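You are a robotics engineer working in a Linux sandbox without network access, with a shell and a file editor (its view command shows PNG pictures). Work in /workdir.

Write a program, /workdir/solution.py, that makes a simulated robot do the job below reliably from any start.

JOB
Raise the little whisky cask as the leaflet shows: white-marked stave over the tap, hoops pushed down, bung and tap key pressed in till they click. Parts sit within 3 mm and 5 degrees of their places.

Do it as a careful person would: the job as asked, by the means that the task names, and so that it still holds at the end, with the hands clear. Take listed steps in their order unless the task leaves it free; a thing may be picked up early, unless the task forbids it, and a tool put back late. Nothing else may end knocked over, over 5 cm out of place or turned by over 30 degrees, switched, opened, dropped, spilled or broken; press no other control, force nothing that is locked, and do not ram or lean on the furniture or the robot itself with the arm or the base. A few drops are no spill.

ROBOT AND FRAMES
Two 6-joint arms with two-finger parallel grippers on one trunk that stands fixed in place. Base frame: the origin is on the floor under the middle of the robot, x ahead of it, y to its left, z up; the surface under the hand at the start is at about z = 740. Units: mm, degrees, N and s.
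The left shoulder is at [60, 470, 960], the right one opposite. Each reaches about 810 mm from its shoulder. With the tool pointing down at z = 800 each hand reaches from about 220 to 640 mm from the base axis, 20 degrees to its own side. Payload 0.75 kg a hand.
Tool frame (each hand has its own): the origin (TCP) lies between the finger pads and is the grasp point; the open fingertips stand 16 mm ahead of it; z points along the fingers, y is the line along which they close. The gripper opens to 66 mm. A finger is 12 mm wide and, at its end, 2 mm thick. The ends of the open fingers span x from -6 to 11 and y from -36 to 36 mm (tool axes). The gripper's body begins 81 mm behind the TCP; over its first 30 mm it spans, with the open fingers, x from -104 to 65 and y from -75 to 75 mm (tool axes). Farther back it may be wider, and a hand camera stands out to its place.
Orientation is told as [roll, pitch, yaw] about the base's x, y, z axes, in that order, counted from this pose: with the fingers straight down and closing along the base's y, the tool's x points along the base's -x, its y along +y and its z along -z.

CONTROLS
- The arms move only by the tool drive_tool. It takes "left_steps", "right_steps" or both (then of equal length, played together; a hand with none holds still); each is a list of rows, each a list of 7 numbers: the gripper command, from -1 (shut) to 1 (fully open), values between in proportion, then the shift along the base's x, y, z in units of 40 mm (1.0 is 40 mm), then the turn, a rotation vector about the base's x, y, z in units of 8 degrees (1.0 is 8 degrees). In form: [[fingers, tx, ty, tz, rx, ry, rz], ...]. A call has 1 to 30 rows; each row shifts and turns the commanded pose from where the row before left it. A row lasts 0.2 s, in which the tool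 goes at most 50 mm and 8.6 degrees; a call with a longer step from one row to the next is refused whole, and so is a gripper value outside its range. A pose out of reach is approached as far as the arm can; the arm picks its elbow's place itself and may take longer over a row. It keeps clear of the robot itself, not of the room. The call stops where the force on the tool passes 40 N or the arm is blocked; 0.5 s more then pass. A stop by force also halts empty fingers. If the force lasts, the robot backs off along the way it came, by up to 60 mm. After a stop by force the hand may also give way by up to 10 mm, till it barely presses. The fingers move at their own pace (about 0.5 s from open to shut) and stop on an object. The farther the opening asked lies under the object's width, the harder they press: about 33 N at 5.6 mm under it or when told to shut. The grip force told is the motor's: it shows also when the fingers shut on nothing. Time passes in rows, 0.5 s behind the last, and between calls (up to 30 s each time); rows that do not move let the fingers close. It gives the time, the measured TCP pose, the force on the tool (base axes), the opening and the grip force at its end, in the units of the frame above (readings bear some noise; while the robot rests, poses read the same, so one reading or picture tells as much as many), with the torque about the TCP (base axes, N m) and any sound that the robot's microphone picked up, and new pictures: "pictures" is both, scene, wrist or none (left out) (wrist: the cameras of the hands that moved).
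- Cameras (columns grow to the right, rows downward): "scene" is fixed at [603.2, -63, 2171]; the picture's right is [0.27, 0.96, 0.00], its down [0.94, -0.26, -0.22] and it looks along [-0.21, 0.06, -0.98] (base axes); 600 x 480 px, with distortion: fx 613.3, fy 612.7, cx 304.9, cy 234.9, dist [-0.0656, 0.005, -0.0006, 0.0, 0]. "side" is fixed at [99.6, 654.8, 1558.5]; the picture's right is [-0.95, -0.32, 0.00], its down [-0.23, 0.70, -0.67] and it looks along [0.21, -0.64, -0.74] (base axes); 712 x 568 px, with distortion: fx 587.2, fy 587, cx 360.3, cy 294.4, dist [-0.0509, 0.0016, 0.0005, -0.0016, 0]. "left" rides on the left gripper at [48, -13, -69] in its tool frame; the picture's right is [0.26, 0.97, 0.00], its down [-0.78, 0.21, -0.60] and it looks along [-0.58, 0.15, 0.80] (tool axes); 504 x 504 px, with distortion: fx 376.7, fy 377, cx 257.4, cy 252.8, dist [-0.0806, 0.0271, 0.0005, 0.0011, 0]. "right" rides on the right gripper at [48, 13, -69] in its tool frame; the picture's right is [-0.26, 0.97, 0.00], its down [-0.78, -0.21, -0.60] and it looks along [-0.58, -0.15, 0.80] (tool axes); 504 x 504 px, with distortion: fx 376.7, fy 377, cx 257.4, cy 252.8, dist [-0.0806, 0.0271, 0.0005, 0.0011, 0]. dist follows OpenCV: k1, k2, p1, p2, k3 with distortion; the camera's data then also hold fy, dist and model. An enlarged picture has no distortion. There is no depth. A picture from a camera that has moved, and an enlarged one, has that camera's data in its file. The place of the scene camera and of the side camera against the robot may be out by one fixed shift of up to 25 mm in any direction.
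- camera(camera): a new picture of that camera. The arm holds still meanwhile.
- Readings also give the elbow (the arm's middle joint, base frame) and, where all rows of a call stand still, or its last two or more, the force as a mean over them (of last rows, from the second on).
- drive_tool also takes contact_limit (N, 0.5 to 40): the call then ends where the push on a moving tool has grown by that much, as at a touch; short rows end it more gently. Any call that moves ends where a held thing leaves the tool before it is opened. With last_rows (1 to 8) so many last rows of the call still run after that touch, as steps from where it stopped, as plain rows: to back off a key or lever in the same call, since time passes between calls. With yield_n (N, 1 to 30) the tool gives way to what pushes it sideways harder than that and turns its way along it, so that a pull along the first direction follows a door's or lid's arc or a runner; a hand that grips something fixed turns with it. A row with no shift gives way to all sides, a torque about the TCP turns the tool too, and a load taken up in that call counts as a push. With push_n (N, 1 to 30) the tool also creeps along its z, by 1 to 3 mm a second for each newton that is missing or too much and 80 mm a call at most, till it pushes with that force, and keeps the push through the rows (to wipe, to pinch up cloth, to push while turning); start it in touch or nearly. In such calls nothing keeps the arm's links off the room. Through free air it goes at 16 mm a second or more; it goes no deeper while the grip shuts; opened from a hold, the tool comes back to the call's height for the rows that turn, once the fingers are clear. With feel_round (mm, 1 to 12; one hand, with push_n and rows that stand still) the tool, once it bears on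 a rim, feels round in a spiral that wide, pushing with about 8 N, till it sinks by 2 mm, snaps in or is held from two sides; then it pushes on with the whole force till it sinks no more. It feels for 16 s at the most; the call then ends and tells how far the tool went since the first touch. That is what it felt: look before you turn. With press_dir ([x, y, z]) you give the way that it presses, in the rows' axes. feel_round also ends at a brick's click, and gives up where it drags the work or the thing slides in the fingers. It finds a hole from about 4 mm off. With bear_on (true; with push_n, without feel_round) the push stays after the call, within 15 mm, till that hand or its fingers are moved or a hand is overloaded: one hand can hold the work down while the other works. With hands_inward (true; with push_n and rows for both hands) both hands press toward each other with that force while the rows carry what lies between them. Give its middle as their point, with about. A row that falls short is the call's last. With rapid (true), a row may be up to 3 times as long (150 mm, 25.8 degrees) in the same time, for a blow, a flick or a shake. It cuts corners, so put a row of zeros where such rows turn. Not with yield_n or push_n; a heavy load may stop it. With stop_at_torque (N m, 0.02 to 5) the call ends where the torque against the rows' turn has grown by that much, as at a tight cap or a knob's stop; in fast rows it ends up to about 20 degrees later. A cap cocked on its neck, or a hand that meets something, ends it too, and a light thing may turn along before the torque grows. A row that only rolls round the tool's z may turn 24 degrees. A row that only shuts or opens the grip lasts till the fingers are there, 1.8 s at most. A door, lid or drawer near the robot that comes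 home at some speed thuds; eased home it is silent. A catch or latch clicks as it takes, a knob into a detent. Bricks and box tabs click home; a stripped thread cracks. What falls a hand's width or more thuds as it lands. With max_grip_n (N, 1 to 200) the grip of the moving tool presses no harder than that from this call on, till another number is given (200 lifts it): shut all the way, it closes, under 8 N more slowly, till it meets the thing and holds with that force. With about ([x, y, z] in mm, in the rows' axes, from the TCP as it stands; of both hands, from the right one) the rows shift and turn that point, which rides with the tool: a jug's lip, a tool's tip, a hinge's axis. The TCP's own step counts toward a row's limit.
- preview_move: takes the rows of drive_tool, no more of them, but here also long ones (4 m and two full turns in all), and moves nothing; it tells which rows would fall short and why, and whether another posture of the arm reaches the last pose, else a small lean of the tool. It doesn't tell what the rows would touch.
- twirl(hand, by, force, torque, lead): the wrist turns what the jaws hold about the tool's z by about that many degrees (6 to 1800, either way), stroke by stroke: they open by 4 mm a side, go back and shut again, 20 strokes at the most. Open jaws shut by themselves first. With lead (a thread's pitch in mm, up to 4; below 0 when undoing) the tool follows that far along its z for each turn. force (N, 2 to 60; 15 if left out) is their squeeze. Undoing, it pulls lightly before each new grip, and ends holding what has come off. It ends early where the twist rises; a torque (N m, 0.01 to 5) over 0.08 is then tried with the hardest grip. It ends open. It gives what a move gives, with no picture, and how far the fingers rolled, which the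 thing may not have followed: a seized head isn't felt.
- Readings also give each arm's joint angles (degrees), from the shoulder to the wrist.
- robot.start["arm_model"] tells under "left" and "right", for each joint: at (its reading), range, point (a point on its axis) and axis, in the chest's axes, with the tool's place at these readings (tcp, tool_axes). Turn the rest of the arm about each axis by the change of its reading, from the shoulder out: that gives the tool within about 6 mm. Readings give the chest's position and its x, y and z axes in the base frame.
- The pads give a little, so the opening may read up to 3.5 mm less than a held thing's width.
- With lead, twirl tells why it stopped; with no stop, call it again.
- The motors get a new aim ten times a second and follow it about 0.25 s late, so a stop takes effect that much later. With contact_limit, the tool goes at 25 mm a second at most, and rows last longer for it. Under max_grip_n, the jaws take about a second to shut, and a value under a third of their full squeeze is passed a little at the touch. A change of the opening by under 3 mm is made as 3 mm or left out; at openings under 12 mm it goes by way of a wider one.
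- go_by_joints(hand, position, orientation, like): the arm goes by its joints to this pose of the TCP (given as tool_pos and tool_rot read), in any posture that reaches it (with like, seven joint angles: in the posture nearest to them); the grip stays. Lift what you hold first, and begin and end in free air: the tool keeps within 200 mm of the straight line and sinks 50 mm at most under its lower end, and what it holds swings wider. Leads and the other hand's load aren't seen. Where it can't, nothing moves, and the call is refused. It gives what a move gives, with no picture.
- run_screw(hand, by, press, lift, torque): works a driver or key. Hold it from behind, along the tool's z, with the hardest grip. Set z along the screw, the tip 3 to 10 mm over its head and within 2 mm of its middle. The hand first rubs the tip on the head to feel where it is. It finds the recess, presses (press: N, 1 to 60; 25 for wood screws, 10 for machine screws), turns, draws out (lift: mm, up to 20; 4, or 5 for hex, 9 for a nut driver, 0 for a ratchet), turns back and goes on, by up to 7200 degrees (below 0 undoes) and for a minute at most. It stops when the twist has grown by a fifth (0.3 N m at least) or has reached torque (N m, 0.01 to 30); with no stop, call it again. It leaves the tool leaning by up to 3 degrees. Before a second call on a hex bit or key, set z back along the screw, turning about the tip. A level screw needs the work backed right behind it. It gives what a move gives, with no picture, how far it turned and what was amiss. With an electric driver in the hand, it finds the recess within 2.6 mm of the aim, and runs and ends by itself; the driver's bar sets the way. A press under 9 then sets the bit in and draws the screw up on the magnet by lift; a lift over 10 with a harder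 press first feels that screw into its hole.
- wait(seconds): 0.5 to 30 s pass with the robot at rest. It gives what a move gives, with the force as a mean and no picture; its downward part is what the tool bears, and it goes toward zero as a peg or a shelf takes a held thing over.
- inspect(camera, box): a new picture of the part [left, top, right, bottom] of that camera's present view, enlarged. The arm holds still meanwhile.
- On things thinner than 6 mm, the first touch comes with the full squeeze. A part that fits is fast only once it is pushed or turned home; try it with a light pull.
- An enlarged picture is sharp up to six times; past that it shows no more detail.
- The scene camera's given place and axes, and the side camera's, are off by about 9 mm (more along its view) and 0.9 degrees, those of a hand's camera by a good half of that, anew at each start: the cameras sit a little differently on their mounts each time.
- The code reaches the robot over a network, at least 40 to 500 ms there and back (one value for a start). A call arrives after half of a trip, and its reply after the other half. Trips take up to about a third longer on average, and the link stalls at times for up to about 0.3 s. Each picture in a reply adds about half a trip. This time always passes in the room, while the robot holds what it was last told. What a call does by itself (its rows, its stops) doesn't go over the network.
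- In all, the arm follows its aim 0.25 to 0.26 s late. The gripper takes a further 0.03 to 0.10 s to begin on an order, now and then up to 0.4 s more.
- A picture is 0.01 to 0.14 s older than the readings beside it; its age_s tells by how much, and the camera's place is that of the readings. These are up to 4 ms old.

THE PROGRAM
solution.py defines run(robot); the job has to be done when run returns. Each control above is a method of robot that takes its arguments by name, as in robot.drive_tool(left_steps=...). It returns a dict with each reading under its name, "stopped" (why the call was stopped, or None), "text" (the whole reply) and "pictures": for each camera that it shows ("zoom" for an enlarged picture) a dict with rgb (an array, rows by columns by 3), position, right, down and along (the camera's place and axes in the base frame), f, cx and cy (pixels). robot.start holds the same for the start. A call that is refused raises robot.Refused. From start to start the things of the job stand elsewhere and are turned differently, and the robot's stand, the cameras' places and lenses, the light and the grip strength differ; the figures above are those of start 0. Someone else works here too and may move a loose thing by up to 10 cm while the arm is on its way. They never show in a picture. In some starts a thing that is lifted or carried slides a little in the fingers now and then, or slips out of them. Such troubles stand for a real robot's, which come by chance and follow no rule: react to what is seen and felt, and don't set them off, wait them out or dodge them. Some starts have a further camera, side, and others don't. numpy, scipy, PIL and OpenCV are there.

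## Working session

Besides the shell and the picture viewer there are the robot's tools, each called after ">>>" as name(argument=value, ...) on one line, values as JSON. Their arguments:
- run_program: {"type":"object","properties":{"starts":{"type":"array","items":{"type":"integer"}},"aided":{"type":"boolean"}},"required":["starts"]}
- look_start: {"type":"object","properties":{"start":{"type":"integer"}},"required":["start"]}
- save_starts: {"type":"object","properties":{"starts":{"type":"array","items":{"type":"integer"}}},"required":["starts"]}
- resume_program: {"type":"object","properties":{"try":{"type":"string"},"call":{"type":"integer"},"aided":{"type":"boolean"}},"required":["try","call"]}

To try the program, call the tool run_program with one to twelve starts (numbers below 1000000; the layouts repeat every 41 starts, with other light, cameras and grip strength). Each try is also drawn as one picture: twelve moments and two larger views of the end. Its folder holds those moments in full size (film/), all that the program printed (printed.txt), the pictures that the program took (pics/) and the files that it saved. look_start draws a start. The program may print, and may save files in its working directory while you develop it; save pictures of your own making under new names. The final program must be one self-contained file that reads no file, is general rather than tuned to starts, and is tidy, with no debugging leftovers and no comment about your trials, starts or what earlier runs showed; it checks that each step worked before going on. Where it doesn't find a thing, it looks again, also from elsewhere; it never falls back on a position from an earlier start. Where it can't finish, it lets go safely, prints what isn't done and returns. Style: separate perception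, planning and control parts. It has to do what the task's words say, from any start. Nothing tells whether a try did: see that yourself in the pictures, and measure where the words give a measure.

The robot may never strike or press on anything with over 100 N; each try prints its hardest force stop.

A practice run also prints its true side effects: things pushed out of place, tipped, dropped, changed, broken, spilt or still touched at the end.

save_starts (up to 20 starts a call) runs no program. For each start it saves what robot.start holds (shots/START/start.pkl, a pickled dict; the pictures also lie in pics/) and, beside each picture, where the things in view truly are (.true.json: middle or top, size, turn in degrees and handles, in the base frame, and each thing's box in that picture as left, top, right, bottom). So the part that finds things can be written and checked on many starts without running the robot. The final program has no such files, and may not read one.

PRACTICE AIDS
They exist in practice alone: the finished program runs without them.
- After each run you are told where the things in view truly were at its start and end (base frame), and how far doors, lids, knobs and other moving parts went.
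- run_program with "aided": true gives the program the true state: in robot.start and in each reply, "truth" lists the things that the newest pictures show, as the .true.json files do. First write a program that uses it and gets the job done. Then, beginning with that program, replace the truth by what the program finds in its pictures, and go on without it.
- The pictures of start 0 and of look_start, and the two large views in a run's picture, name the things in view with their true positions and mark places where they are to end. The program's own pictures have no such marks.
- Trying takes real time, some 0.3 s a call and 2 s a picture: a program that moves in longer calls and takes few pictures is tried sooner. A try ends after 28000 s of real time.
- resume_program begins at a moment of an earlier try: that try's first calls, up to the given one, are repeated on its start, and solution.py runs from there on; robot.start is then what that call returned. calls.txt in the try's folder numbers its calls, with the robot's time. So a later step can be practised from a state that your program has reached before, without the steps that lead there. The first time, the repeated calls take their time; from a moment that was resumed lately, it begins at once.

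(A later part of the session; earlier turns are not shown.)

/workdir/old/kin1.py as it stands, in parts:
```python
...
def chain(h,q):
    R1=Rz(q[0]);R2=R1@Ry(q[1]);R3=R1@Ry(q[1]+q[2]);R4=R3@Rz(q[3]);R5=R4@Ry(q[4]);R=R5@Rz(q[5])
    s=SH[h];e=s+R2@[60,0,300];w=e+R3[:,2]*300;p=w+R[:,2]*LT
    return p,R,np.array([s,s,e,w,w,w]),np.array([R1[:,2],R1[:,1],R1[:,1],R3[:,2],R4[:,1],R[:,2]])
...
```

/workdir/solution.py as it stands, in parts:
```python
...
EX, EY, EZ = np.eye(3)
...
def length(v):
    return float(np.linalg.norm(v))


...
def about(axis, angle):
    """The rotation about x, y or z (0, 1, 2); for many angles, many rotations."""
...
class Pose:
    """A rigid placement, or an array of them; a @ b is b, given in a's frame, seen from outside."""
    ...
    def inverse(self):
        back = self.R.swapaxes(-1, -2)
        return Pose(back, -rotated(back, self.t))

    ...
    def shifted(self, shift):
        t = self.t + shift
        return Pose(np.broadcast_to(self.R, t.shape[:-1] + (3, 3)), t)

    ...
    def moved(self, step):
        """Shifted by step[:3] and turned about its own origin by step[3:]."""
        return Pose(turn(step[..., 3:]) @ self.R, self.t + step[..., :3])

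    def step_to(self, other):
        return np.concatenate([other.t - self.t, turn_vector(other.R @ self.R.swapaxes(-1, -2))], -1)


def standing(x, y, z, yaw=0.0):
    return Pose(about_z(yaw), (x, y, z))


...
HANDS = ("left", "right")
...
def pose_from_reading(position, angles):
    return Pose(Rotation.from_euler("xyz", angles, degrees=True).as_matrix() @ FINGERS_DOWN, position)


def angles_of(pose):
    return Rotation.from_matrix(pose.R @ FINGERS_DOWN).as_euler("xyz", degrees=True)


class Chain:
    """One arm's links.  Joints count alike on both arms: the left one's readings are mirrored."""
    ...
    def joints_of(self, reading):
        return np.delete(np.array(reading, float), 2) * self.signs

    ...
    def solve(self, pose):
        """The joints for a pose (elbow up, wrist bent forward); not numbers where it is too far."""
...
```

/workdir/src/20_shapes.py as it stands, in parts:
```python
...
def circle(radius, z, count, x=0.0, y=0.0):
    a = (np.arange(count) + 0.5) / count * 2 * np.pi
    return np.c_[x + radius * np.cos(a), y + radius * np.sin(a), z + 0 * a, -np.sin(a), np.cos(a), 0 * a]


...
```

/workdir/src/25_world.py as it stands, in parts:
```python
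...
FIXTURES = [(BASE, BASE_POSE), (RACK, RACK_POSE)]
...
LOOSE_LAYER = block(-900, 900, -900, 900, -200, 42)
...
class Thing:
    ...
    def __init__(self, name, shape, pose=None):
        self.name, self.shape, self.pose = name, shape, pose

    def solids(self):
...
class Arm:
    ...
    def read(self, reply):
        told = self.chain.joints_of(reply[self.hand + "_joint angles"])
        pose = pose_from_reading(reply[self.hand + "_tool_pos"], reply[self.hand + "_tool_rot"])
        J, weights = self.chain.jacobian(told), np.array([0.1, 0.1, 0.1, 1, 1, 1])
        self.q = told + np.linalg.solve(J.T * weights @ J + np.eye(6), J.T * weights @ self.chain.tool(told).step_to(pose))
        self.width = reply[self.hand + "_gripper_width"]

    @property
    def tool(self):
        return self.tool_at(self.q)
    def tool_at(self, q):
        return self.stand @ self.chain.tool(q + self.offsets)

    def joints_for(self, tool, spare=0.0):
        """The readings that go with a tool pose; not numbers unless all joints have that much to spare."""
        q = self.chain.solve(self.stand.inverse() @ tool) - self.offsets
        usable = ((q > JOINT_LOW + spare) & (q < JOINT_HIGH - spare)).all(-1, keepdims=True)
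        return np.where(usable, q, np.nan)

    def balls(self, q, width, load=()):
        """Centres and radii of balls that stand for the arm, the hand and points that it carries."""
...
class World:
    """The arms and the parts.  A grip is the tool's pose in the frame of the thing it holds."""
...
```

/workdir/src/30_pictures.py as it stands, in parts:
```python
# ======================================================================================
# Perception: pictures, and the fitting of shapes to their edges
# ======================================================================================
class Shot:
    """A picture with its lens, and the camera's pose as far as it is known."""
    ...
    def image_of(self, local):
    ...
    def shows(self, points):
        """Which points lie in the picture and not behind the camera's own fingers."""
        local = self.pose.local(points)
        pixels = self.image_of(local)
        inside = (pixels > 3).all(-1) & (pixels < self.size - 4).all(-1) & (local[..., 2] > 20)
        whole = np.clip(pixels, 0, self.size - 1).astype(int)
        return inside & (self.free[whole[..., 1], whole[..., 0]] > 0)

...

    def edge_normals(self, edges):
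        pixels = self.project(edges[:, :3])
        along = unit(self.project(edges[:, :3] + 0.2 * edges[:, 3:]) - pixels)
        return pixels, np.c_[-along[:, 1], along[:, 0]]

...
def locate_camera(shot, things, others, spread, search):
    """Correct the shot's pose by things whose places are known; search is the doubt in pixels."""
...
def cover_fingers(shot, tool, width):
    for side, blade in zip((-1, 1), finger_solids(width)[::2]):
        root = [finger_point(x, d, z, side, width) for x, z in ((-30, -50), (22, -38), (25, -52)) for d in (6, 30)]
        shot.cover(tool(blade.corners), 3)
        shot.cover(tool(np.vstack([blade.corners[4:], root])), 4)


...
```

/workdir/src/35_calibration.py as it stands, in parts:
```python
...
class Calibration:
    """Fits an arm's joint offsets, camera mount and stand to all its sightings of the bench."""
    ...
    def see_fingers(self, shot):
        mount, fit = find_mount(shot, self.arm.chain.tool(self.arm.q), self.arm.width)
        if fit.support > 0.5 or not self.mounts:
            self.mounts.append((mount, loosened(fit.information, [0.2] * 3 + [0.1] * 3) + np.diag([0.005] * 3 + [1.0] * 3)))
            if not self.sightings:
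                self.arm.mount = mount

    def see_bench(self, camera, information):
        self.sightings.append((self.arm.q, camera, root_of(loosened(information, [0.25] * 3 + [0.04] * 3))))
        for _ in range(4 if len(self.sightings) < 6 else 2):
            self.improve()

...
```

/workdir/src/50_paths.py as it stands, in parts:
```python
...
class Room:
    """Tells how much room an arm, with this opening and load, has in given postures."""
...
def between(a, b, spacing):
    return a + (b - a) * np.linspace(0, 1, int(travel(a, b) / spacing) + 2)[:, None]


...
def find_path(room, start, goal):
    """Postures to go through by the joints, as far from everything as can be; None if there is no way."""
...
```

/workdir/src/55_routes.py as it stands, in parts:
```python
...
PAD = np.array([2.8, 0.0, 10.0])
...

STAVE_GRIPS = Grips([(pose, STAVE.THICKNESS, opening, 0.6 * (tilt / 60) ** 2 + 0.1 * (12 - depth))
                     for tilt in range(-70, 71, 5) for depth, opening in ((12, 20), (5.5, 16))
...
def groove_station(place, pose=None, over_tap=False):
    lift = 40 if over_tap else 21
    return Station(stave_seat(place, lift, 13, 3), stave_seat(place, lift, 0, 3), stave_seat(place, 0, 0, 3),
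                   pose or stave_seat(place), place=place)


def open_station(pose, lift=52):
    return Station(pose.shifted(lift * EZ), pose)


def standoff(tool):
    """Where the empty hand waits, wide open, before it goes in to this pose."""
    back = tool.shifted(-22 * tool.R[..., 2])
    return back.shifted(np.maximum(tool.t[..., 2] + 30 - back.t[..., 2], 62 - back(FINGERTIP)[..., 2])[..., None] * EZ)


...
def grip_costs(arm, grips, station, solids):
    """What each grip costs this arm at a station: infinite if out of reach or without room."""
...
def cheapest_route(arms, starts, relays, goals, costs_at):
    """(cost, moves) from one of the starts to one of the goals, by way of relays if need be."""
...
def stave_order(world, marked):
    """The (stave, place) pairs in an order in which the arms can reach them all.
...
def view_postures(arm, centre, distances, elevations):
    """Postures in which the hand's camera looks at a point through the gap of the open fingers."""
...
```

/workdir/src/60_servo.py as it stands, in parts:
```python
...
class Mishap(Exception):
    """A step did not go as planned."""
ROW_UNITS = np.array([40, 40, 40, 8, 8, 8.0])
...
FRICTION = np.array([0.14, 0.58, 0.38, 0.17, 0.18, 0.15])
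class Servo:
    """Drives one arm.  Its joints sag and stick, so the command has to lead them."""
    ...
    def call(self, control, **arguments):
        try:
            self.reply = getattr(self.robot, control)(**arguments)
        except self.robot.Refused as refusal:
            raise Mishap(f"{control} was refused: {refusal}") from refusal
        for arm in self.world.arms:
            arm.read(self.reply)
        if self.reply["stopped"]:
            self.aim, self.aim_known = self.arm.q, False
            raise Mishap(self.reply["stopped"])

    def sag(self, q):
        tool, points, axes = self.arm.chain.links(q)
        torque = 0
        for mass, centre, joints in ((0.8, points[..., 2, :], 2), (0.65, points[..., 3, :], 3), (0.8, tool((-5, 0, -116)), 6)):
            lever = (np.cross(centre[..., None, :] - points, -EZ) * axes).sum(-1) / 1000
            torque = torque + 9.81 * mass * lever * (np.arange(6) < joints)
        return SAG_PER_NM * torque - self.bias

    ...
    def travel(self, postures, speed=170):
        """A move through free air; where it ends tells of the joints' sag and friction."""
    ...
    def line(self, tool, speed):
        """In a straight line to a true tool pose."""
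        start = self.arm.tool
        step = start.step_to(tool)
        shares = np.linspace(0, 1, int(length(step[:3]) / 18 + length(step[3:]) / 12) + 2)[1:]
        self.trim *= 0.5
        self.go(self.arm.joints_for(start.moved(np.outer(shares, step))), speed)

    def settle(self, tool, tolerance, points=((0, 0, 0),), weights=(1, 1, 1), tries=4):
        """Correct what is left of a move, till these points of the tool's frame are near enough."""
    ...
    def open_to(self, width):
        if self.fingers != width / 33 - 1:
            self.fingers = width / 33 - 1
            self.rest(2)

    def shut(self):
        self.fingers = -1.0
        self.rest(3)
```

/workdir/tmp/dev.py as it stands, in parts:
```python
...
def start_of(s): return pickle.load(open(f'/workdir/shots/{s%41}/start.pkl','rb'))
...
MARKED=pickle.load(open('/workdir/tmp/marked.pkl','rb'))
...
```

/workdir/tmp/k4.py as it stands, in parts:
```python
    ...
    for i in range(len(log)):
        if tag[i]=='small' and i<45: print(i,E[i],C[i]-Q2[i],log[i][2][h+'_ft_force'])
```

```bash
cd /workdir; cat > src/65_hands.py <<'E'


# ======================================================================================
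# Control: what one hand can do
# ======================================================================================

PARKED = np.array([0, -40, 110, 0, 85, 0.0])


class Hand:
    """An arm with its servo and its camera.  Every look at the bench also refines its calibration."""

    def __init__(self, robot, world, arm):
        self.world, self.arm, self.partner = world, arm, None
        self.servo, self.calibration = Servo(robot, world, arm), Calibration(arm)
        self.calibration.see_fingers(Shot(robot.start["pictures"][arm.hand]))

    def shoot(self):
        arm, other = self.arm, self.partner.arm
        self.servo.call("camera", camera=arm.hand)
        shot = Shot(self.servo.reply["pictures"][arm.hand])
        shot.pose = arm.tool @ arm.mount
        cover_fingers(shot, arm.tool, arm.width)
        shot.cover_balls(*other.balls(other.q, other.width))
        return shot

    def sight(self, shot, without=()):
        """Tie a shot to the bench by the things whose places are sure; False if too little shows."""
        sure = [thing for thing in self.world.things if thing.sure and thing not in without]
        others = [solid for thing in self.world.things if thing not in sure for solid in thing.solids()]
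        doubt = float(np.clip(self.calibration.doubt(self.arm.q)[0], 0.7, 12))
        told = shot.pose
        fit = locate_camera(shot, FIXTURES + [(thing.shape, thing.pose) for thing in sure], others,
                            [doubt] * 3 + [doubt / 3] * 3, 50 if doubt > 2.5 else 10 if doubt > 1 else 0)
        if fit.support < 0.5 or fit.count < 120:
            shot.pose = told
            return False
        self.calibration.see_bench(shot.pose, fit.information)
        return True

    def look(self, without=()):
        shot = self.shoot()
        self.sight(shot, without)
        return shot

    def room(self, shy=True):
        arm = self.arm
        load = arm.grip.local(arm.held.shape.skin) if arm.held else ()
        solids = self.world.solids([arm.held]) + [LOOSE_LAYER]
        return Room(arm, solids, arm.width, load, self.partner.arm if shy else None)

    def move(self, q, speed=170):
        """To a posture through free air; the other hand makes way if it has to."""
        if not np.isfinite(q).all():
            raise Mishap("a pose is out of reach")
        path = find_path(self.room(shy=False), self.arm.q, q)
        if path is None:
            raise Mishap("there is no free way")
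        corners = [self.arm.q] + path
        passed = np.vstack([between(a, b, 25) for a, b in zip(corners, path)])
        if (self.room().at(passed, 25) < self.room(shy=False).at(passed, 25)).any():
            if travel(self.partner.arm.q, PARKED) > 60 and travel(q, PARKED) > 60:
                self.partner.move(PARKED)
            path = find_path(self.room(), self.arm.q, q)
            if path is None:
                raise Mishap("the other arm is in the way")
        self.servo.travel(path, speed)

    def reach(self, tool):
        self.move(self.arm.joints_for(tool))

    def find_the_bench(self):
        """Look about from high over the table till the cask's stand shows."""
        arm, side = self.arm, np.sign(self.arm.chain.shoulder[1])
        for x, y, yaw in ((280, 190, -35), (280, 190, -70), (280, 190, 0), (250, 330, -50), (340, 150, -50), (200, 150, -25)):
            self.servo.travel([arm.chain.solve(pose_from_reading((x, side * y, TABLE + 400), (0, 0, side * yaw)))])
            shot = self.shoot()
            self.calibration.see_fingers(Shot(self.servo.reply["pictures"][arm.hand]))
            shot.pose = arm.tool @ arm.mount
            bench = find_bench(shot, self.world.staves)
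            if bench is not None:
                arm.stand, shot.pose = bench.inverse() @ arm.stand, bench.inverse() @ shot.pose
                if self.sight(shot):
                    return
        raise Mishap("the cask's stand was not found")

    def calibrate(self):
        """Look at the bench from the postures that the calibration knows least about."""
        arm, dice = self.arm, np.random.default_rng(1)
        for _ in range(14):
            postures = view_postures(arm, (10, 40, 120), (270, 340), (45, 60, 75))
            postures = postures[(arm.tool_at(postures).R[:, 2, 2] < -0.6) & (np.abs(postures[:, 3]) < 70)]
            postures = dice.permutation(postures)[:500]
            postures = postures[self.room(shy=False).at(postures) >= Room.PLENTY]
            doubts = self.calibration.doubt(postures)
            if doubts.max() < 1.3:
                return
            self.move(postures[np.argmax(np.minimum(doubts, 6) / (900 + travel(postures, arm.q)))])
            self.look()

    def take(self, thing, grips, index):
        """Grip a thing where it rests."""
        arm, servo, grip = self.arm, self.servo, grips.poses[index]
        servo.open_to(66)
        self.reach(standoff(thing.pose @ grip))
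        self.look()
        tool = thing.pose @ grip
        servo.open_to(grips.openings[index])
        servo.line(tool, 45)
        servo.settle(tool, 1.0, [PAD, grip.local(np.zeros(3))])
        servo.shut()
        if abs(arm.width - grips.widths[index] + 1.5) > 3:
            raise Mishap(f"the {thing.name} is not in the fingers")
        arm.held, arm.grip, thing.sure = thing, seated(thing.pose.inverse() @ arm.tool, grip), False

    def carry(self, pose, speed):
        self.servo.line(pose @ self.arm.grip, speed)

    def steady(self, pose, tolerance, points, weights=(1, 1, 1)):
        self.servo.settle(pose @ self.arm.grip, tolerance, self.arm.grip.local(points), weights)

    def let_go(self, opening):
        arm, servo = self.arm, self.servo
        arm.held = arm.grip = None
        servo.open_to(opening)
        servo.line(standoff(arm.tool), 60)
        servo.open_to(66)
E
cat > src/70_job.py <<'E'


# ======================================================================================
# The job
# ======================================================================================

class Cooper:
    def __init__(self, robot):
        self.world = World(robot.start)
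        self.hands = {arm: Hand(robot, self.world, arm) for arm in self.world.arms}
        for arm, hand in self.hands.items():
            hand.partner = self.hands[self.world.other(arm)]
        self.raised = {}

    def get_bearings(self):
        for hand in self.hands.values():
            hand.find_the_bench()
        for hand in reversed(self.hands.values()):
            hand.calibrate()

    def raise_stave(self, stave, place):
        world = self.world
        solids = world.solids([stave]) + [LOOSE_LAYER]
        relays = [groove_station(free) for free in range(1, 12) if free != place and free not in self.raised]
        _, moves = cheapest_route(world.arms, [open_station(stave.pose)], relays, [groove_station(place, over_tap=place == 0)],
                                  lambda arm, station: grip_costs(arm, STAVE_GRIPS, station, solids))
        ends = [(0, 0, 0), (0, 0, STAVE.LENGTH)]
        for arm, grip, start, end in moves:
            hand = self.hands[arm]
            hand.take(stave, STAVE_GRIPS, grip)
            for pose in start.way[-2::-1]:
                hand.carry(pose, 50)
            hand.reach(end.way[0] @ arm.grip)
            hand.look()
            hand.steady(end.way[0], 1.0, ends)
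            hand.carry(end.way[1], 30)
            hand.steady(end.way[1], 1.0, ends, (1, 1, 0.3))
            hand.carry(end.way[2].shifted(-1.5 * EZ), 30)
            hand.carry(end.way[3].shifted(-1.5 * EZ), 30)
            hand.let_go(STAVE_GRIPS.openings[grip])
            stave.pose = end.pose
            hand.look()
        self.raised[place] = stave

    def work(self):
        self.get_bearings()
        for stave, place in stave_order(self.world, self.world.staves[0]):
            self.raise_stave(stave, place)
        for hand in self.hands.values():
            hand.move(PARKED)


def run(robot):
    Cooper(robot).work()
E
python3 - <<'E'
p='/workdir/src/30_pictures.py'; s=open(p).read()
s=s.replace('''    def edge_normals(self, edges):''','''    def cover_balls(self, centres, radii):
        local = self.pose.local(centres)
        for point, pixel, radius in zip(local, self.image_of(local), radii):
            if point[2] > max(length(point[:2]) * 0.6, 30):
                cv2.circle(self.free, np.round(pixel).astype(int).tolist(), int((radius + 6) * self.focal[0] / point[2]), 0, -1)

    def edge_normals(self, edges):''')
open(p,'w').write(s)
p='/workdir/src/25_world.py'; s=open(p).read()
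s=s.replace('''        self.name, self.shape, self.pose = name, shape, pose
''','''        self.name, self.shape, self.pose, self.sure = name, shape, pose, pose is not None
''')
s=s.replace('''        self.width = reply[self.hand + "_gripper_width"]
''','''        self.width = reply[self.hand + "_gripper_width"]
        if self.held:
            self.held.pose = self.tool @ self.grip.inverse()
''')
open(p,'w').write(s)
p='/workdir/src/55_routes.py'; s=open(p).read()
s=s.replace('''STAVE_GRIPS =''','''def seated(grip, meant):
    """A grip once the pads have squared and centred the thing; along them it stays as it was."""
    step = Pose().step_to(meant.inverse() @ grip)
    return meant @ Pose().moved(step * (1, 0, 1, 0, 1, 0))


STAVE_GRIPS =''',1)
open(p,'w').write(s)
p='/workdir/src/60_servo.py'; s=open(p).read()
s=s.replace('''        for arm in self.world.arms:
            arm.read(self.reply)
        if self.reply["stopped"]:''','''        for arm in self.world.arms if "left_tool_pos" in self.reply else ():
            arm.read(self.reply)
        if self.reply.get("stopped"):''')
open(p,'w').write(s)
E
cat > src/dev_trace.py <<'E'

# ---------------- dev only ----------------
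import faulthandler, pickle, time, traceback, os, sys
LIMIT = 1800
class Trace:
    def __init__(s, robot):
        s.robot, s.start, s.Refused, s.n, s.t = robot, robot.start, robot.Refused, 0, 0
        s.f = open('log.pkl', 'wb'); s.txt = open('log.txt', 'w'); s.t0 = time.time(); s.truth = robot.start.get('truth')
        s.dump('start', dict(robot.start))
    def dump(s, kind, d):
        pickle.dump((kind, s.n, d), s.f); s.f.flush()
    def note(s, *a):
        print(f'{s.n:4d} {s.t:6.1f}', *a, file=s.txt, flush=True)
    def __getattr__(s, name):
        def f(**k):
            if time.time() - s.t0 > LIMIT - 60: raise SystemExit('dev time limit')
            r = getattr(s.robot, name)(**k); s.n += 1; s.t = r.get('time_s', s.t)
            if r.get('pictures'): s.truth = r.get('truth')
            s.dump('call', dict(name=name, args=k, reply={a: b for a, b in r.items() if a != 'pictures'}))
            if r.get('stopped'): s.note('STOPPED', r['stopped'])
            extra = [l for l in r['text'].split('\n') if not l.startswith(('left_', 'right_', 'time_s', 'chest', 'left joints', 'right joints', 'truth')) and 'pics/' not in l and l.strip()]
            if extra: s.note('TEXT', ' | '.join(extra)[:300])
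            return r
        return f
TR = None
def note(*a):
    if TR: TR.note(*a)
def P_(p): return None if p is None else (p.R.copy(), p.t.copy())
def wrap_(cls, name, before=None, after=None):
    old = getattr(cls, name)
    def new(self, *a, **k):
        b = before(self, *a, **k) if before else None
        r = old(self, *a, **k)
        if after: after(self, r, *a, **k)
        return r
    setattr(cls, name, new)
def r1(v): return np.round(v, 1).tolist()
def _shot(self, shot, *a, **k):
    shot.n = TR.n; shot.told = shot.pose; shot.pic = self.servo.reply['pictures'][self.arm.hand]
def _sight(self, ok, shot, *a, **k):
    arm = self.arm
    note('look', arm.hand, ok, 'miss', r1(length(shot.told((0, 0, 200)) - shot.pose((0, 0, 200)))), 'doubt', r1(self.calibration.doubt(arm.q)[0]))
    TR.dump('shot', dict(hand=arm.hand, pic=shot.pic, pose=P_(shot.pose), told=P_(shot.told), tool=P_(arm.tool), q=arm.q, width=arm.width, free=np.packbits(shot.free), ok=ok,
        things=[(t.name, P_(t.pose), t.sure) for t in self.world.things], held=[a.held and self.world.things.index(a.held) for a in self.world.arms], truth=TR.truth))
wrap_(Hand, 'shoot', after=_shot); wrap_(Hand, 'sight', after=_sight)
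def _line(self, r, tool, *a, **k): note('  line', self.arm.hand, 'err', r1(tool.step_to(self.arm.tool)), 'F', self.reply[self.arm.hand + '_ft_force'], 'w', self.arm.width)
def _settle(self, r, tool, *a, **k): note('  settle', 'err', r1(tool.step_to(self.arm.tool)))
def _travel(self, r, P, *a, **k): note('  travel', self.arm.hand, len(P), 'err', r1(self.arm.tool_at(P[-1]).step_to(self.arm.tool)), 'q', np.round(self.arm.q).tolist())
wrap_(Servo, 'line', after=_line); wrap_(Servo, 'settle', after=_settle); wrap_(Servo, 'travel', after=_travel)
wrap_(Servo, 'shut', after=lambda s, r: note('  shut', s.arm.width))
wrap_(Hand, 'take', before=lambda s, t, g, i, *a, **k: note('TAKE', s.arm.hand, t.name, s.world.things.index(t), 'grip', i))
if os.path.exists('/workdir/src/dev_extra.py'): exec(open('/workdir/src/dev_extra.py').read())
_run = run
def run(robot):
    global TR
    faulthandler.dump_traceback_later(LIMIT, exit=True, file=open('hang.txt', 'w'))
    TR = Trace(robot)
    try: _run(TR)
    except BaseException: note(traceback.format_exc()); print(traceback.format_exc()[-500:])
    print('calls', TR.n, 'sim', TR.t, 'real', round(time.time() - TR.t0))
    faulthandler.cancel_dump_traceback_later()
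E
cat > build.sh <<'E'
#!/bin/bash
# ./build.sh [dev]
cd /workdir; cat src/[0-9]*.py > solution.py
if [ "$1" = dev ]; then cat src/dev_trace.py >> solution.py; fi
python3 -m py_compile solution.py && wc -l solution.py
E
chmod +x build.sh
cat > tmp/mock.py <<'E'
# kinematic mock: no pictures, perfect calibration
import os,sys; os.makedirs('/tmp/mock',exist_ok=True); os.chdir('/tmp/mock')
exec(open('/workdir/tmp/dev.py').read())
class Mock:
    class Refused(Exception): pass
    def __init__(s,n):
        s.start=start_of(n); s.r=dict(s.start,stopped=None,text=''); s.ch={h:Chain(h,s.start) for h in HANDS}
        s.cmd={h:pose_from_reading(s.start[h+'_tool_pos'],s.start[h+'_tool_rot']) for h in HANDS}; s.t=0; s.grip=9
    def out(s,h):
        p=s.cmd[h]; q=s.ch[h].solve(p); assert np.isfinite(q).all(),'unreachable command'
        sv=s.servos[h]; q=q+sv.sag(q)+sv.bias; old=s.ch[h].joints_of(s.r[h+'_joint angles']); q=np.clip(old,q-FRICTION,q+FRICTION); p=s.ch[h].tool(q)
        s.r=dict(s.r); s.r.update({h+'_tool_pos':p.t.tolist(),h+'_tool_rot':angles_of(p).tolist(),h+'_joint angles':np.insert(q*s.ch[h].signs,2,0).tolist(),'time_s':s.t}); return s.r
    def go_by_joints(s,hand,position,orientation,like): s.cmd[hand]=pose_from_reading(position,orientation); s.t+=1; return s.out(hand)
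    def drive_tool(s,**k):
        for h in HANDS:
            for row in k.get(h+'_steps',()):
                st=np.array(row[1:])*ROW_UNITS; assert length(st[:3])<50 and length(st[3:])<8.6 and abs(row[0])<=1
                s.cmd[h]=s.cmd[h].moved(st); s.t+=.2; s.out(h); s.r[h+'_gripper_width']=max(33*(row[0]+1),s.grip-1)
        s.t+=.8; return s.r
    def camera(s,camera): s.t+=.4; return s.r
def mock_job(n):
    robot=Mock(n); job=Cooper(robot); robot.servos={a.hand:h.servo for a,h in job.hands.items()}
    for a in job.world.arms: a.stand=standing(*(MARKED[n%41]-(11,135.9)),TABLE).inverse()
    return robot,job
find_bench=lambda *a: Pose()
def _sight(self,shot,without=()):
    self.calibration.see_bench(shot.pose,np.diag([10,10,10,500,500,500.])); return True
Hand.sight=_sight
if __name__=='__main__':
    import faulthandler; faulthandler.dump_traceback_later(500,exit=True)
    for n in map(int,sys.argv[1:]):
        t=time.time(); robot,job=mock_job(n)
        try: job.work()
        except Mishap as e: print('MISHAP',e); import traceback; traceback.print_exc(limit=-3)
        print(n,'sim',round(robot.t),'cpu',round(time.time()-t),[len(h.calibration.sightings) for h in job.hands.values()])
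E
./build.sh dev; timeout 550 python3 tmp/mock.py 0 10 8 32
```

```text
1503 solution.py
0 sim 476 cpu 6 [40, 6]
10 sim 527 cpu 5 [40, 9]
8 sim 411 cpu 5 [40, 3]
32 sim 652 cpu 7 [19, 34]
```

>>> run_program(starts=[0,2,10,32,8,4], aided=true)

```text
start 0: the program ran to its end; ended at 28 s after 16 calls; force stops 0; side effects: none; picture: runs/012_start0/film.png
truly, at the start (base frame, mm): marked tap stave middle [361.0, 131.0, 815.0], turned 0.0 degrees; oak stave middle [425.0, 316.0, 815.0], turned 0.0 degrees; oak stave middle [425.0, 279.0, 815.0], turned 0.0 degrees; oak stave middle [425.0, 242.0, 815.0], turned 0.0 degrees; oak stave middle [425.0, 205.0, 815.0], turned 0.0 degrees; oak stave middle [425.0, 168.0, 815.0], turned 0.0 degrees; oak stave middle [425.0, 131.0, 815.0], turned 0.0 degrees; oak stave middle [361.0, 316.0, 815.0], turned 0.0 degrees; oak stave middle [361.0, 279.0, 815.0], turned 0.0 degrees; oak stave middle [361.0, 242.0, 815.0], turned 0.0 degrees; oak stave middle [361.0, 205.0, 815.0], turned 0.0 degrees; oak stave middle [361.0, 168.0, 815.0], turned 0.0 degrees; large hoop middle [255.0, -170.0, 747.0], turned 90.0 degrees; medium hoop middle [496.0, -242.0, 747.0], turned -91.0 degrees; small hoop middle [249.0, 299.0, 747.0], turned 94.0 degrees; cask lid middle [219.0, 136.0, 757.0], turned 91.0 degrees
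truly, at the end (base frame, mm): marked tap stave middle [361.0, 131.0, 815.0], turned 0.0 degrees; oak stave middle [425.0, 316.0, 815.0], turned 0.0 degrees; oak stave middle [425.0, 279.0, 815.0], turned 0.0 degrees; oak stave middle [425.0, 242.0, 815.0], turned 0.0 degrees; oak stave middle [425.0, 205.0, 815.0], turned 0.0 degrees; oak stave middle [425.0, 168.0, 815.0], turned 0.0 degrees; oak stave middle [425.0, 131.0, 815.0], turned 0.0 degrees; oak stave middle [361.0, 316.0, 815.0], turned 0.0 degrees; oak stave middle [361.0, 279.0, 815.0], turned 0.0 degrees; oak stave middle [361.0, 242.0, 815.0], turned 0.0 degrees; oak stave middle [361.0, 205.0, 815.0], turned 0.0 degrees; oak stave middle [361.0, 168.0, 815.0], turned 0.0 degrees; large hoop middle [255.0, -170.0, 747.0], turned 90.0 degrees; medium hoop middle [496.0, -242.0, 747.0], turned -91.0 degrees; small hoop middle [249.0, 299.0, 747.0], turned 94.0 degrees; cask lid middle [219.0, 136.0, 757.0], turned 91.0 degrees
~~~~~~~~~~~~~~~~^^
  File "solution.py", line 1407, in get_bearings
    hand.calibrate()
    ~~~~~~~~~~~~~~^^
  File "solution.py", line 1357, in calibrate
    if doubts.max() < 1.3:
       ~~~~~~~~~~^^
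    return umr_maximum(a, axis, None, out, keepdims, initial, where)
ValueError: zero-size array to reduction operation maximum which has no identity

calls 16 sim 28.0 real 30

start 2: the program ran to its end; ended at 616 s after 384 calls; force stops 0; side effects: none; picture: runs/012_start2/film.png
truly, at the start (base frame, mm): marked tap stave middle [411.0, 130.0, 815.0], turned 0.0 degrees; oak stave middle [475.0, 315.0, 815.0], turned 0.0 degrees; oak stave middle [475.0, 278.0, 815.0], turned 0.0 degrees; oak stave middle [475.0, 241.0, 815.0], turned 0.0 degrees; oak stave middle [475.0, 204.0, 815.0], turned 0.0 degrees; oak stave middle [475.0, 167.0, 815.0], turned 0.0 degrees; oak stave middle [475.0, 130.0, 815.0], turned 0.0 degrees; oak stave middle [411.0, 315.0, 815.0], turned 0.0 degrees; oak stave middle [411.0, 278.0, 815.0], turned 0.0 degrees; oak stave middle [411.0, 241.0, 815.0], turned 0.0 degrees; oak stave middle [411.0, 204.0, 815.0], turned 0.0 degrees; oak stave middle [411.0, 167.0, 815.0], turned 0.0 degrees; large hoop middle [359.0, -194.0, 747.0], turned 78.0 degrees; medium hoop middle [532.0, -196.0, 747.0], turned 21.0 degrees; small hoop middle [293.0, 317.0, 747.0], turned 0.0 degrees; cask lid middle [299.0, 151.0, 757.0], turned 95.0 degrees
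truly, at the end (base frame, mm): marked tap stave middle [345.0, -6.0, 872.0], turned -90.0 degrees; oak stave middle [455.0, -7.0, 872.0], turned 89.0 degrees; oak stave middle [449.0, 21.0, 872.0], turned 120.0 degrees; oak stave middle [430.0, 42.0, 872.0], turned 150.0 degrees; oak stave middle [401.0, 51.0, 872.0], turned -180.0 degrees; oak stave middle [370.0, 50.0, 872.0], turned -150.0 degrees; oak stave middle [352.0, 22.0, 872.0], turned -120.0 degrees; oak stave middle [353.0, -34.0, 872.0], turned -61.0 degrees; oak stave middle [453.0, -37.0, 872.0], turned 59.0 degrees; oak stave middle [430.0, -59.0, 872.0], turned 29.0 degrees; oak stave middle [400.0, -61.0, 872.0], turned -1.0 degrees; oak stave middle [373.0, -54.0, 872.0], turned -31.0 degrees; large hoop middle [359.0, -194.0, 747.0], turned 78.0 degrees; medium hoop middle [532.0, -196.0, 747.0], turned 21.0 degrees; small hoop middle [293.0, 317.0, 747.0], turned 0.0 degrees; cask lid middle [299.0, 151.0, 757.0], turned 95.0 degrees
calls 384 sim 616.1 real 640

start 10: the program ran to its end; ended at 699 s after 362 calls; force stops 0; side effects: none; picture: runs/012_start10/film.png
truly, at the start (base frame, mm): marked tap stave middle [511.0, 231.0, 815.0], turned 0.0 degrees; oak stave middle [575.0, 416.0, 815.0], turned 0.0 degrees; oak stave middle [575.0, 379.0, 815.0], turned 0.0 degrees; oak stave middle [575.0, 342.0, 815.0], turned 0.0 degrees; oak stave middle [575.0, 305.0, 815.0], turned 0.0 degrees; oak stave middle [575.0, 268.0, 815.0], turned 0.0 degrees; oak stave middle [575.0, 231.0, 815.0], turned 0.0 degrees; oak stave middle [511.0, 416.0, 815.0], turned 0.0 degrees; oak stave middle [511.0, 379.0, 815.0], turned 0.0 degrees; oak stave middle [511.0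, 342.0, 815.0], turned 0.0 degrees; oak stave middle [511.0, 305.0, 815.0], turned 0.0 degrees; oak stave middle [511.0, 268.0, 815.0], turned 0.0 degrees; large hoop middle [396.0, -98.0, 747.0], turned 76.0 degrees; medium hoop middle [624.0, -90.0, 747.0], turned 136.0 degrees; small hoop middle [418.0, 406.0, 747.0], turned 88.0 degrees; cask lid middle [385.0, 241.0, 757.0], turned 95.0 degrees
truly, at the end (base frame, mm): marked tap stave middle [445.0, 94.0, 872.0], turned -90.0 degrees; oak stave middle [499.0, 151.0, 872.0], turned 180.0 degrees; oak stave middle [451.0, 122.0, 872.0], turned -119.0 degrees; oak stave middle [501.0, 40.0, 872.0], turned 0.0 degrees; oak stave middle [528.0, 143.0, 872.0], turned 150.0 degrees; oak stave middle [473.0, 47.0, 872.0], turned -30.0 degrees; oak stave middle [451.0, 67.0, 872.0], turned -59.0 degrees; oak stave middle [470.0, 143.0, 872.0], turned -149.0 degrees; oak stave middle [548.0, 123.0, 872.0], turned 120.0 degrees; oak stave middle [556.0, 94.0, 872.0], turned 90.0 degrees; oak stave middle [548.0, 67.0, 872.0], turned 61.0 degrees; oak stave middle [528.0, 47.0, 872.0], turned 31.0 degrees; large hoop middle [396.0, -98.0, 747.0], turned 76.0 degrees; medium hoop middle [624.0, -90.0, 747.0], turned 136.0 degrees; small hoop middle [418.0, 406.0, 747.0], turned 88.0 degrees; cask lid middle [385.0, 241.0, 757.0], turned 95.0 degrees
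calls 362 sim 699.0 real 674

start 32: the program ran to its end; ended at 25 s after 13 calls; force stops 0; side effects: none; picture: runs/012_start32/film.png
truly, at the start (base frame, mm): marked tap stave middle [361.0, -20.0, 815.0], turned 0.0 degrees; oak stave middle [425.0, 165.0, 815.0], turned 0.0 degrees; oak stave middle [425.0, 128.0, 815.0], turned 0.0 degrees; oak stave middle [425.0, 91.0, 815.0], turned 0.0 degrees; oak stave middle [425.0, 54.0, 815.0], turned 0.0 degrees; oak stave middle [425.0, 17.0, 815.0], turned 0.0 degrees; oak stave middle [425.0, -20.0, 815.0], turned 0.0 degrees; oak stave middle [361.0, 165.0, 815.0], turned 0.0 degrees; oak stave middle [361.0, 128.0, 815.0], turned 0.0 degrees; oak stave middle [361.0, 91.0, 815.0], turned 0.0 degrees; oak stave middle [361.0, 54.0, 815.0], turned 0.0 degrees; oak stave middle [361.0, 17.0, 815.0], turned 0.0 degrees; large hoop middle [277.0, -367.0, 747.0], turned 90.0 degrees; medium hoop middle [517.0, -366.0, 747.0], turned 5.0 degrees; small hoop middle [247.0, 155.0, 747.0], turned 78.0 degrees; cask lid middle [255.0, -8.0, 757.0], turned 98.0 degrees
truly, at the end (base frame, mm): marked tap stave middle [361.0, -20.0, 815.0], turned 0.0 degrees; oak stave middle [425.0, 165.0, 815.0], turned 0.0 degrees; oak stave middle [425.0, 128.0, 815.0], turned 0.0 degrees; oak stave middle [425.0, 91.0, 815.0], turned 0.0 degrees; oak stave middle [425.0, 54.0, 815.0], turned 0.0 degrees; oak stave middle [425.0, 17.0, 815.0], turned 0.0 degrees; oak stave middle [425.0, -20.0, 815.0], turned 0.0 degrees; oak stave middle [361.0, 165.0, 815.0], turned 0.0 degrees; oak stave middle [361.0, 128.0, 815.0], turned 0.0 degrees; oak stave middle [361.0, 91.0, 815.0], turned 0.0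 degrees; oak stave middle [361.0, 54.0, 815.0], turned 0.0 degrees; oak stave middle [361.0, 17.0, 815.0], turned 0.0 degrees; large hoop middle [277.0, -367.0, 747.0], turned 90.0 degrees; medium hoop middle [517.0, -366.0, 747.0], turned 5.0 degrees; small hoop middle [247.0, 155.0, 747.0], turned 78.0 degrees; cask lid middle [255.0, -8.0, 757.0], turned 98.0 degrees
solution.py", line 1500, in run
    try: _run(TR)
         ~~~~^^^^
  File "solution.py", line 1442, in run
    Cooper(robot).work()
    ~~~~~~~~~~~~~~~~~~^^
  File "solution.py", line 1434, in work
    self.get_bearings()
    ~~~~~~~~~~~~~~~~~^^
  File "solution.py", line 1405, in get_bearings
    hand.find_the_bench()
    ~~~~~~~~~~~~~~~~~~~^^
  File "solution.py", line 1346, in find_the_bench
    raise Mishap("the cask's stand was not found")
<run_path>.Mishap: the cask's stand was not found

calls 13 sim 24.9 real 31

start 8: the program ran to its end; ended at 507 s after 287 calls; force stops 0; side effects: none; picture: runs/012_start8/film.png
truly, at the start (base frame, mm): marked tap stave middle [411.0, 330.0, 815.0], turned 0.0 degrees; oak stave middle [475.0, 515.0, 815.0], turned 0.0 degrees; oak stave middle [475.0, 478.0, 815.0], turned 0.0 degrees; oak stave middle [475.0, 441.0, 815.0], turned 0.0 degrees; oak stave middle [475.0, 404.0, 815.0], turned 0.0 degrees; oak stave middle [475.0, 367.0, 815.0], turned 0.0 degrees; oak stave middle [475.0, 330.0, 815.0], turned 0.0 degrees; oak stave middle [411.0, 515.0, 815.0], turned 0.0 degrees; oak stave middle [411.0, 478.0, 815.0], turned 0.0 degrees; oak stave middle [411.0, 441.0, 815.0], turned 0.0 degrees; oak stave middle [411.0, 404.0, 815.0], turned 0.0 degrees; oak stave middle [411.0, 367.0, 815.0], turned 0.0 degrees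; large hoop middle [305.0, 30.0, 747.0], turned 90.0 degrees; medium hoop middle [521.0, -31.0, 747.0], turned 79.0 degrees; small hoop middle [294.0, 482.0, 747.0], turned 93.0 degrees; cask lid middle [273.0, 337.0, 757.0], turned 94.0 degrees
truly, at the end (base frame, mm): marked tap stave middle [345.0, 196.0, 872.0], turned -90.0 degrees; oak stave middle [352.0, 223.0, 872.0], turned -120.0 degrees; oak stave middle [455.0, 196.0, 872.0], turned 90.0 degrees; oak stave middle [447.0, 223.0, 872.0], turned 120.0 degrees; oak stave middle [427.0, 243.0, 872.0], turned 149.0 degrees; oak stave middle [398.0, 139.0, 872.0], turned 2.0 degrees; oak stave middle [371.0, 146.0, 872.0], turned -31.0 degrees; oak stave middle [447.0, 166.0, 872.0], turned 60.0 degrees; oak stave middle [400.0, 250.0, 872.0], turned 180.0 degrees; oak stave middle [372.0, 243.0, 872.0], turned -150.0 degrees; oak stave middle [427.0, 146.0, 872.0], turned 30.0 degrees; oak stave middle [351.0, 168.0, 872.0], turned -61.0 degrees; large hoop middle [305.0, 30.0, 747.0], turned 90.0 degrees; medium hoop middle [521.0, -31.0, 747.0], turned 79.0 degrees; small hoop middle [294.0, 482.0, 747.0], turned 93.0 degrees; cask lid middle [273.0, 337.0, 757.0], turned 94.0 degrees
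calls 287 sim 506.6 real 511

start 4: the program ran to its end; ended at 26 s after 15 calls; force stops 0; side effects: none; picture: runs/012_start4/film.png
truly, at the start (base frame, mm): marked tap stave middle [361.0, 230.0, 815.0], turned 0.0 degrees; oak stave middle [425.0, 415.0, 815.0], turned 0.0 degrees; oak stave middle [425.0, 378.0, 815.0], turned 0.0 degrees; oak stave middle [425.0, 341.0, 815.0], turned 0.0 degrees; oak stave middle [425.0, 304.0, 815.0], turned 0.0 degrees; oak stave middle [425.0, 267.0, 815.0], turned 0.0 degrees; oak stave middle [425.0, 230.0, 815.0], turned 0.0 degrees; oak stave middle [361.0, 415.0, 815.0], turned 0.0 degrees; oak stave middle [361.0, 378.0, 815.0], turned 0.0 degrees; oak stave middle [361.0, 341.0, 815.0], turned 0.0 degrees; oak stave middle [361.0, 304.0, 815.0], turned 0.0 degrees; oak stave middle [361.0, 267.0, 815.0], turned 0.0 degrees; large hoop middle [271.0, -90.0, 747.0], turned 85.0 degrees; medium hoop middle [466.0, -130.0, 747.0], turned -33.0 degrees; small hoop middle [248.0, 400.0, 747.0], turned 94.0 degrees; cask lid middle [264.0, 239.0, 757.0], turned 94.0 degrees
truly, at the end (base frame, mm): marked tap stave middle [361.0, 230.0, 815.0], turned 0.0 degrees; oak stave middle [425.0, 415.0, 815.0], turned 0.0 degrees; oak stave middle [425.0, 378.0, 815.0], turned 0.0 degrees; oak stave middle [425.0, 341.0, 815.0], turned 0.0 degrees; oak stave middle [425.0, 304.0, 815.0], turned 0.0 degrees; oak stave middle [425.0, 267.0, 815.0], turned 0.0 degrees; oak stave middle [425.0, 230.0, 815.0], turned 0.0 degrees; oak stave middle [361.0, 415.0, 815.0], turned 0.0 degrees; oak stave middle [361.0, 378.0, 815.0], turned 0.0 degrees; oak stave middle [361.0, 341.0, 815.0],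 turned 0.0 degrees; oak stave middle [361.0, 304.0, 815.0], turned 0.0 degrees; oak stave middle [361.0, 267.0, 815.0], turned 0.0 degrees; large hoop middle [271.0, -90.0, 747.0], turned 85.0 degrees; medium hoop middle [466.0, -130.0, 747.0], turned -33.0 degrees; small hoop middle [248.0, 400.0, 747.0], turned 94.0 degrees; cask lid middle [264.0, 239.0, 757.0], turned 94.0 degrees
~~~~~~~~~~~~~~~~^^
  File "solution.py", line 1407, in get_bearings
    hand.calibrate()
    ~~~~~~~~~~~~~~^^
  File "solution.py", line 1357, in calibrate
    if doubts.max() < 1.3:
       ~~~~~~~~~~^^
    return umr_maximum(a, axis, None, out, keepdims, initial, where)
ValueError: zero-size array to reduction operation maximum which has no identity

calls 15 sim 26.1 real 28
```

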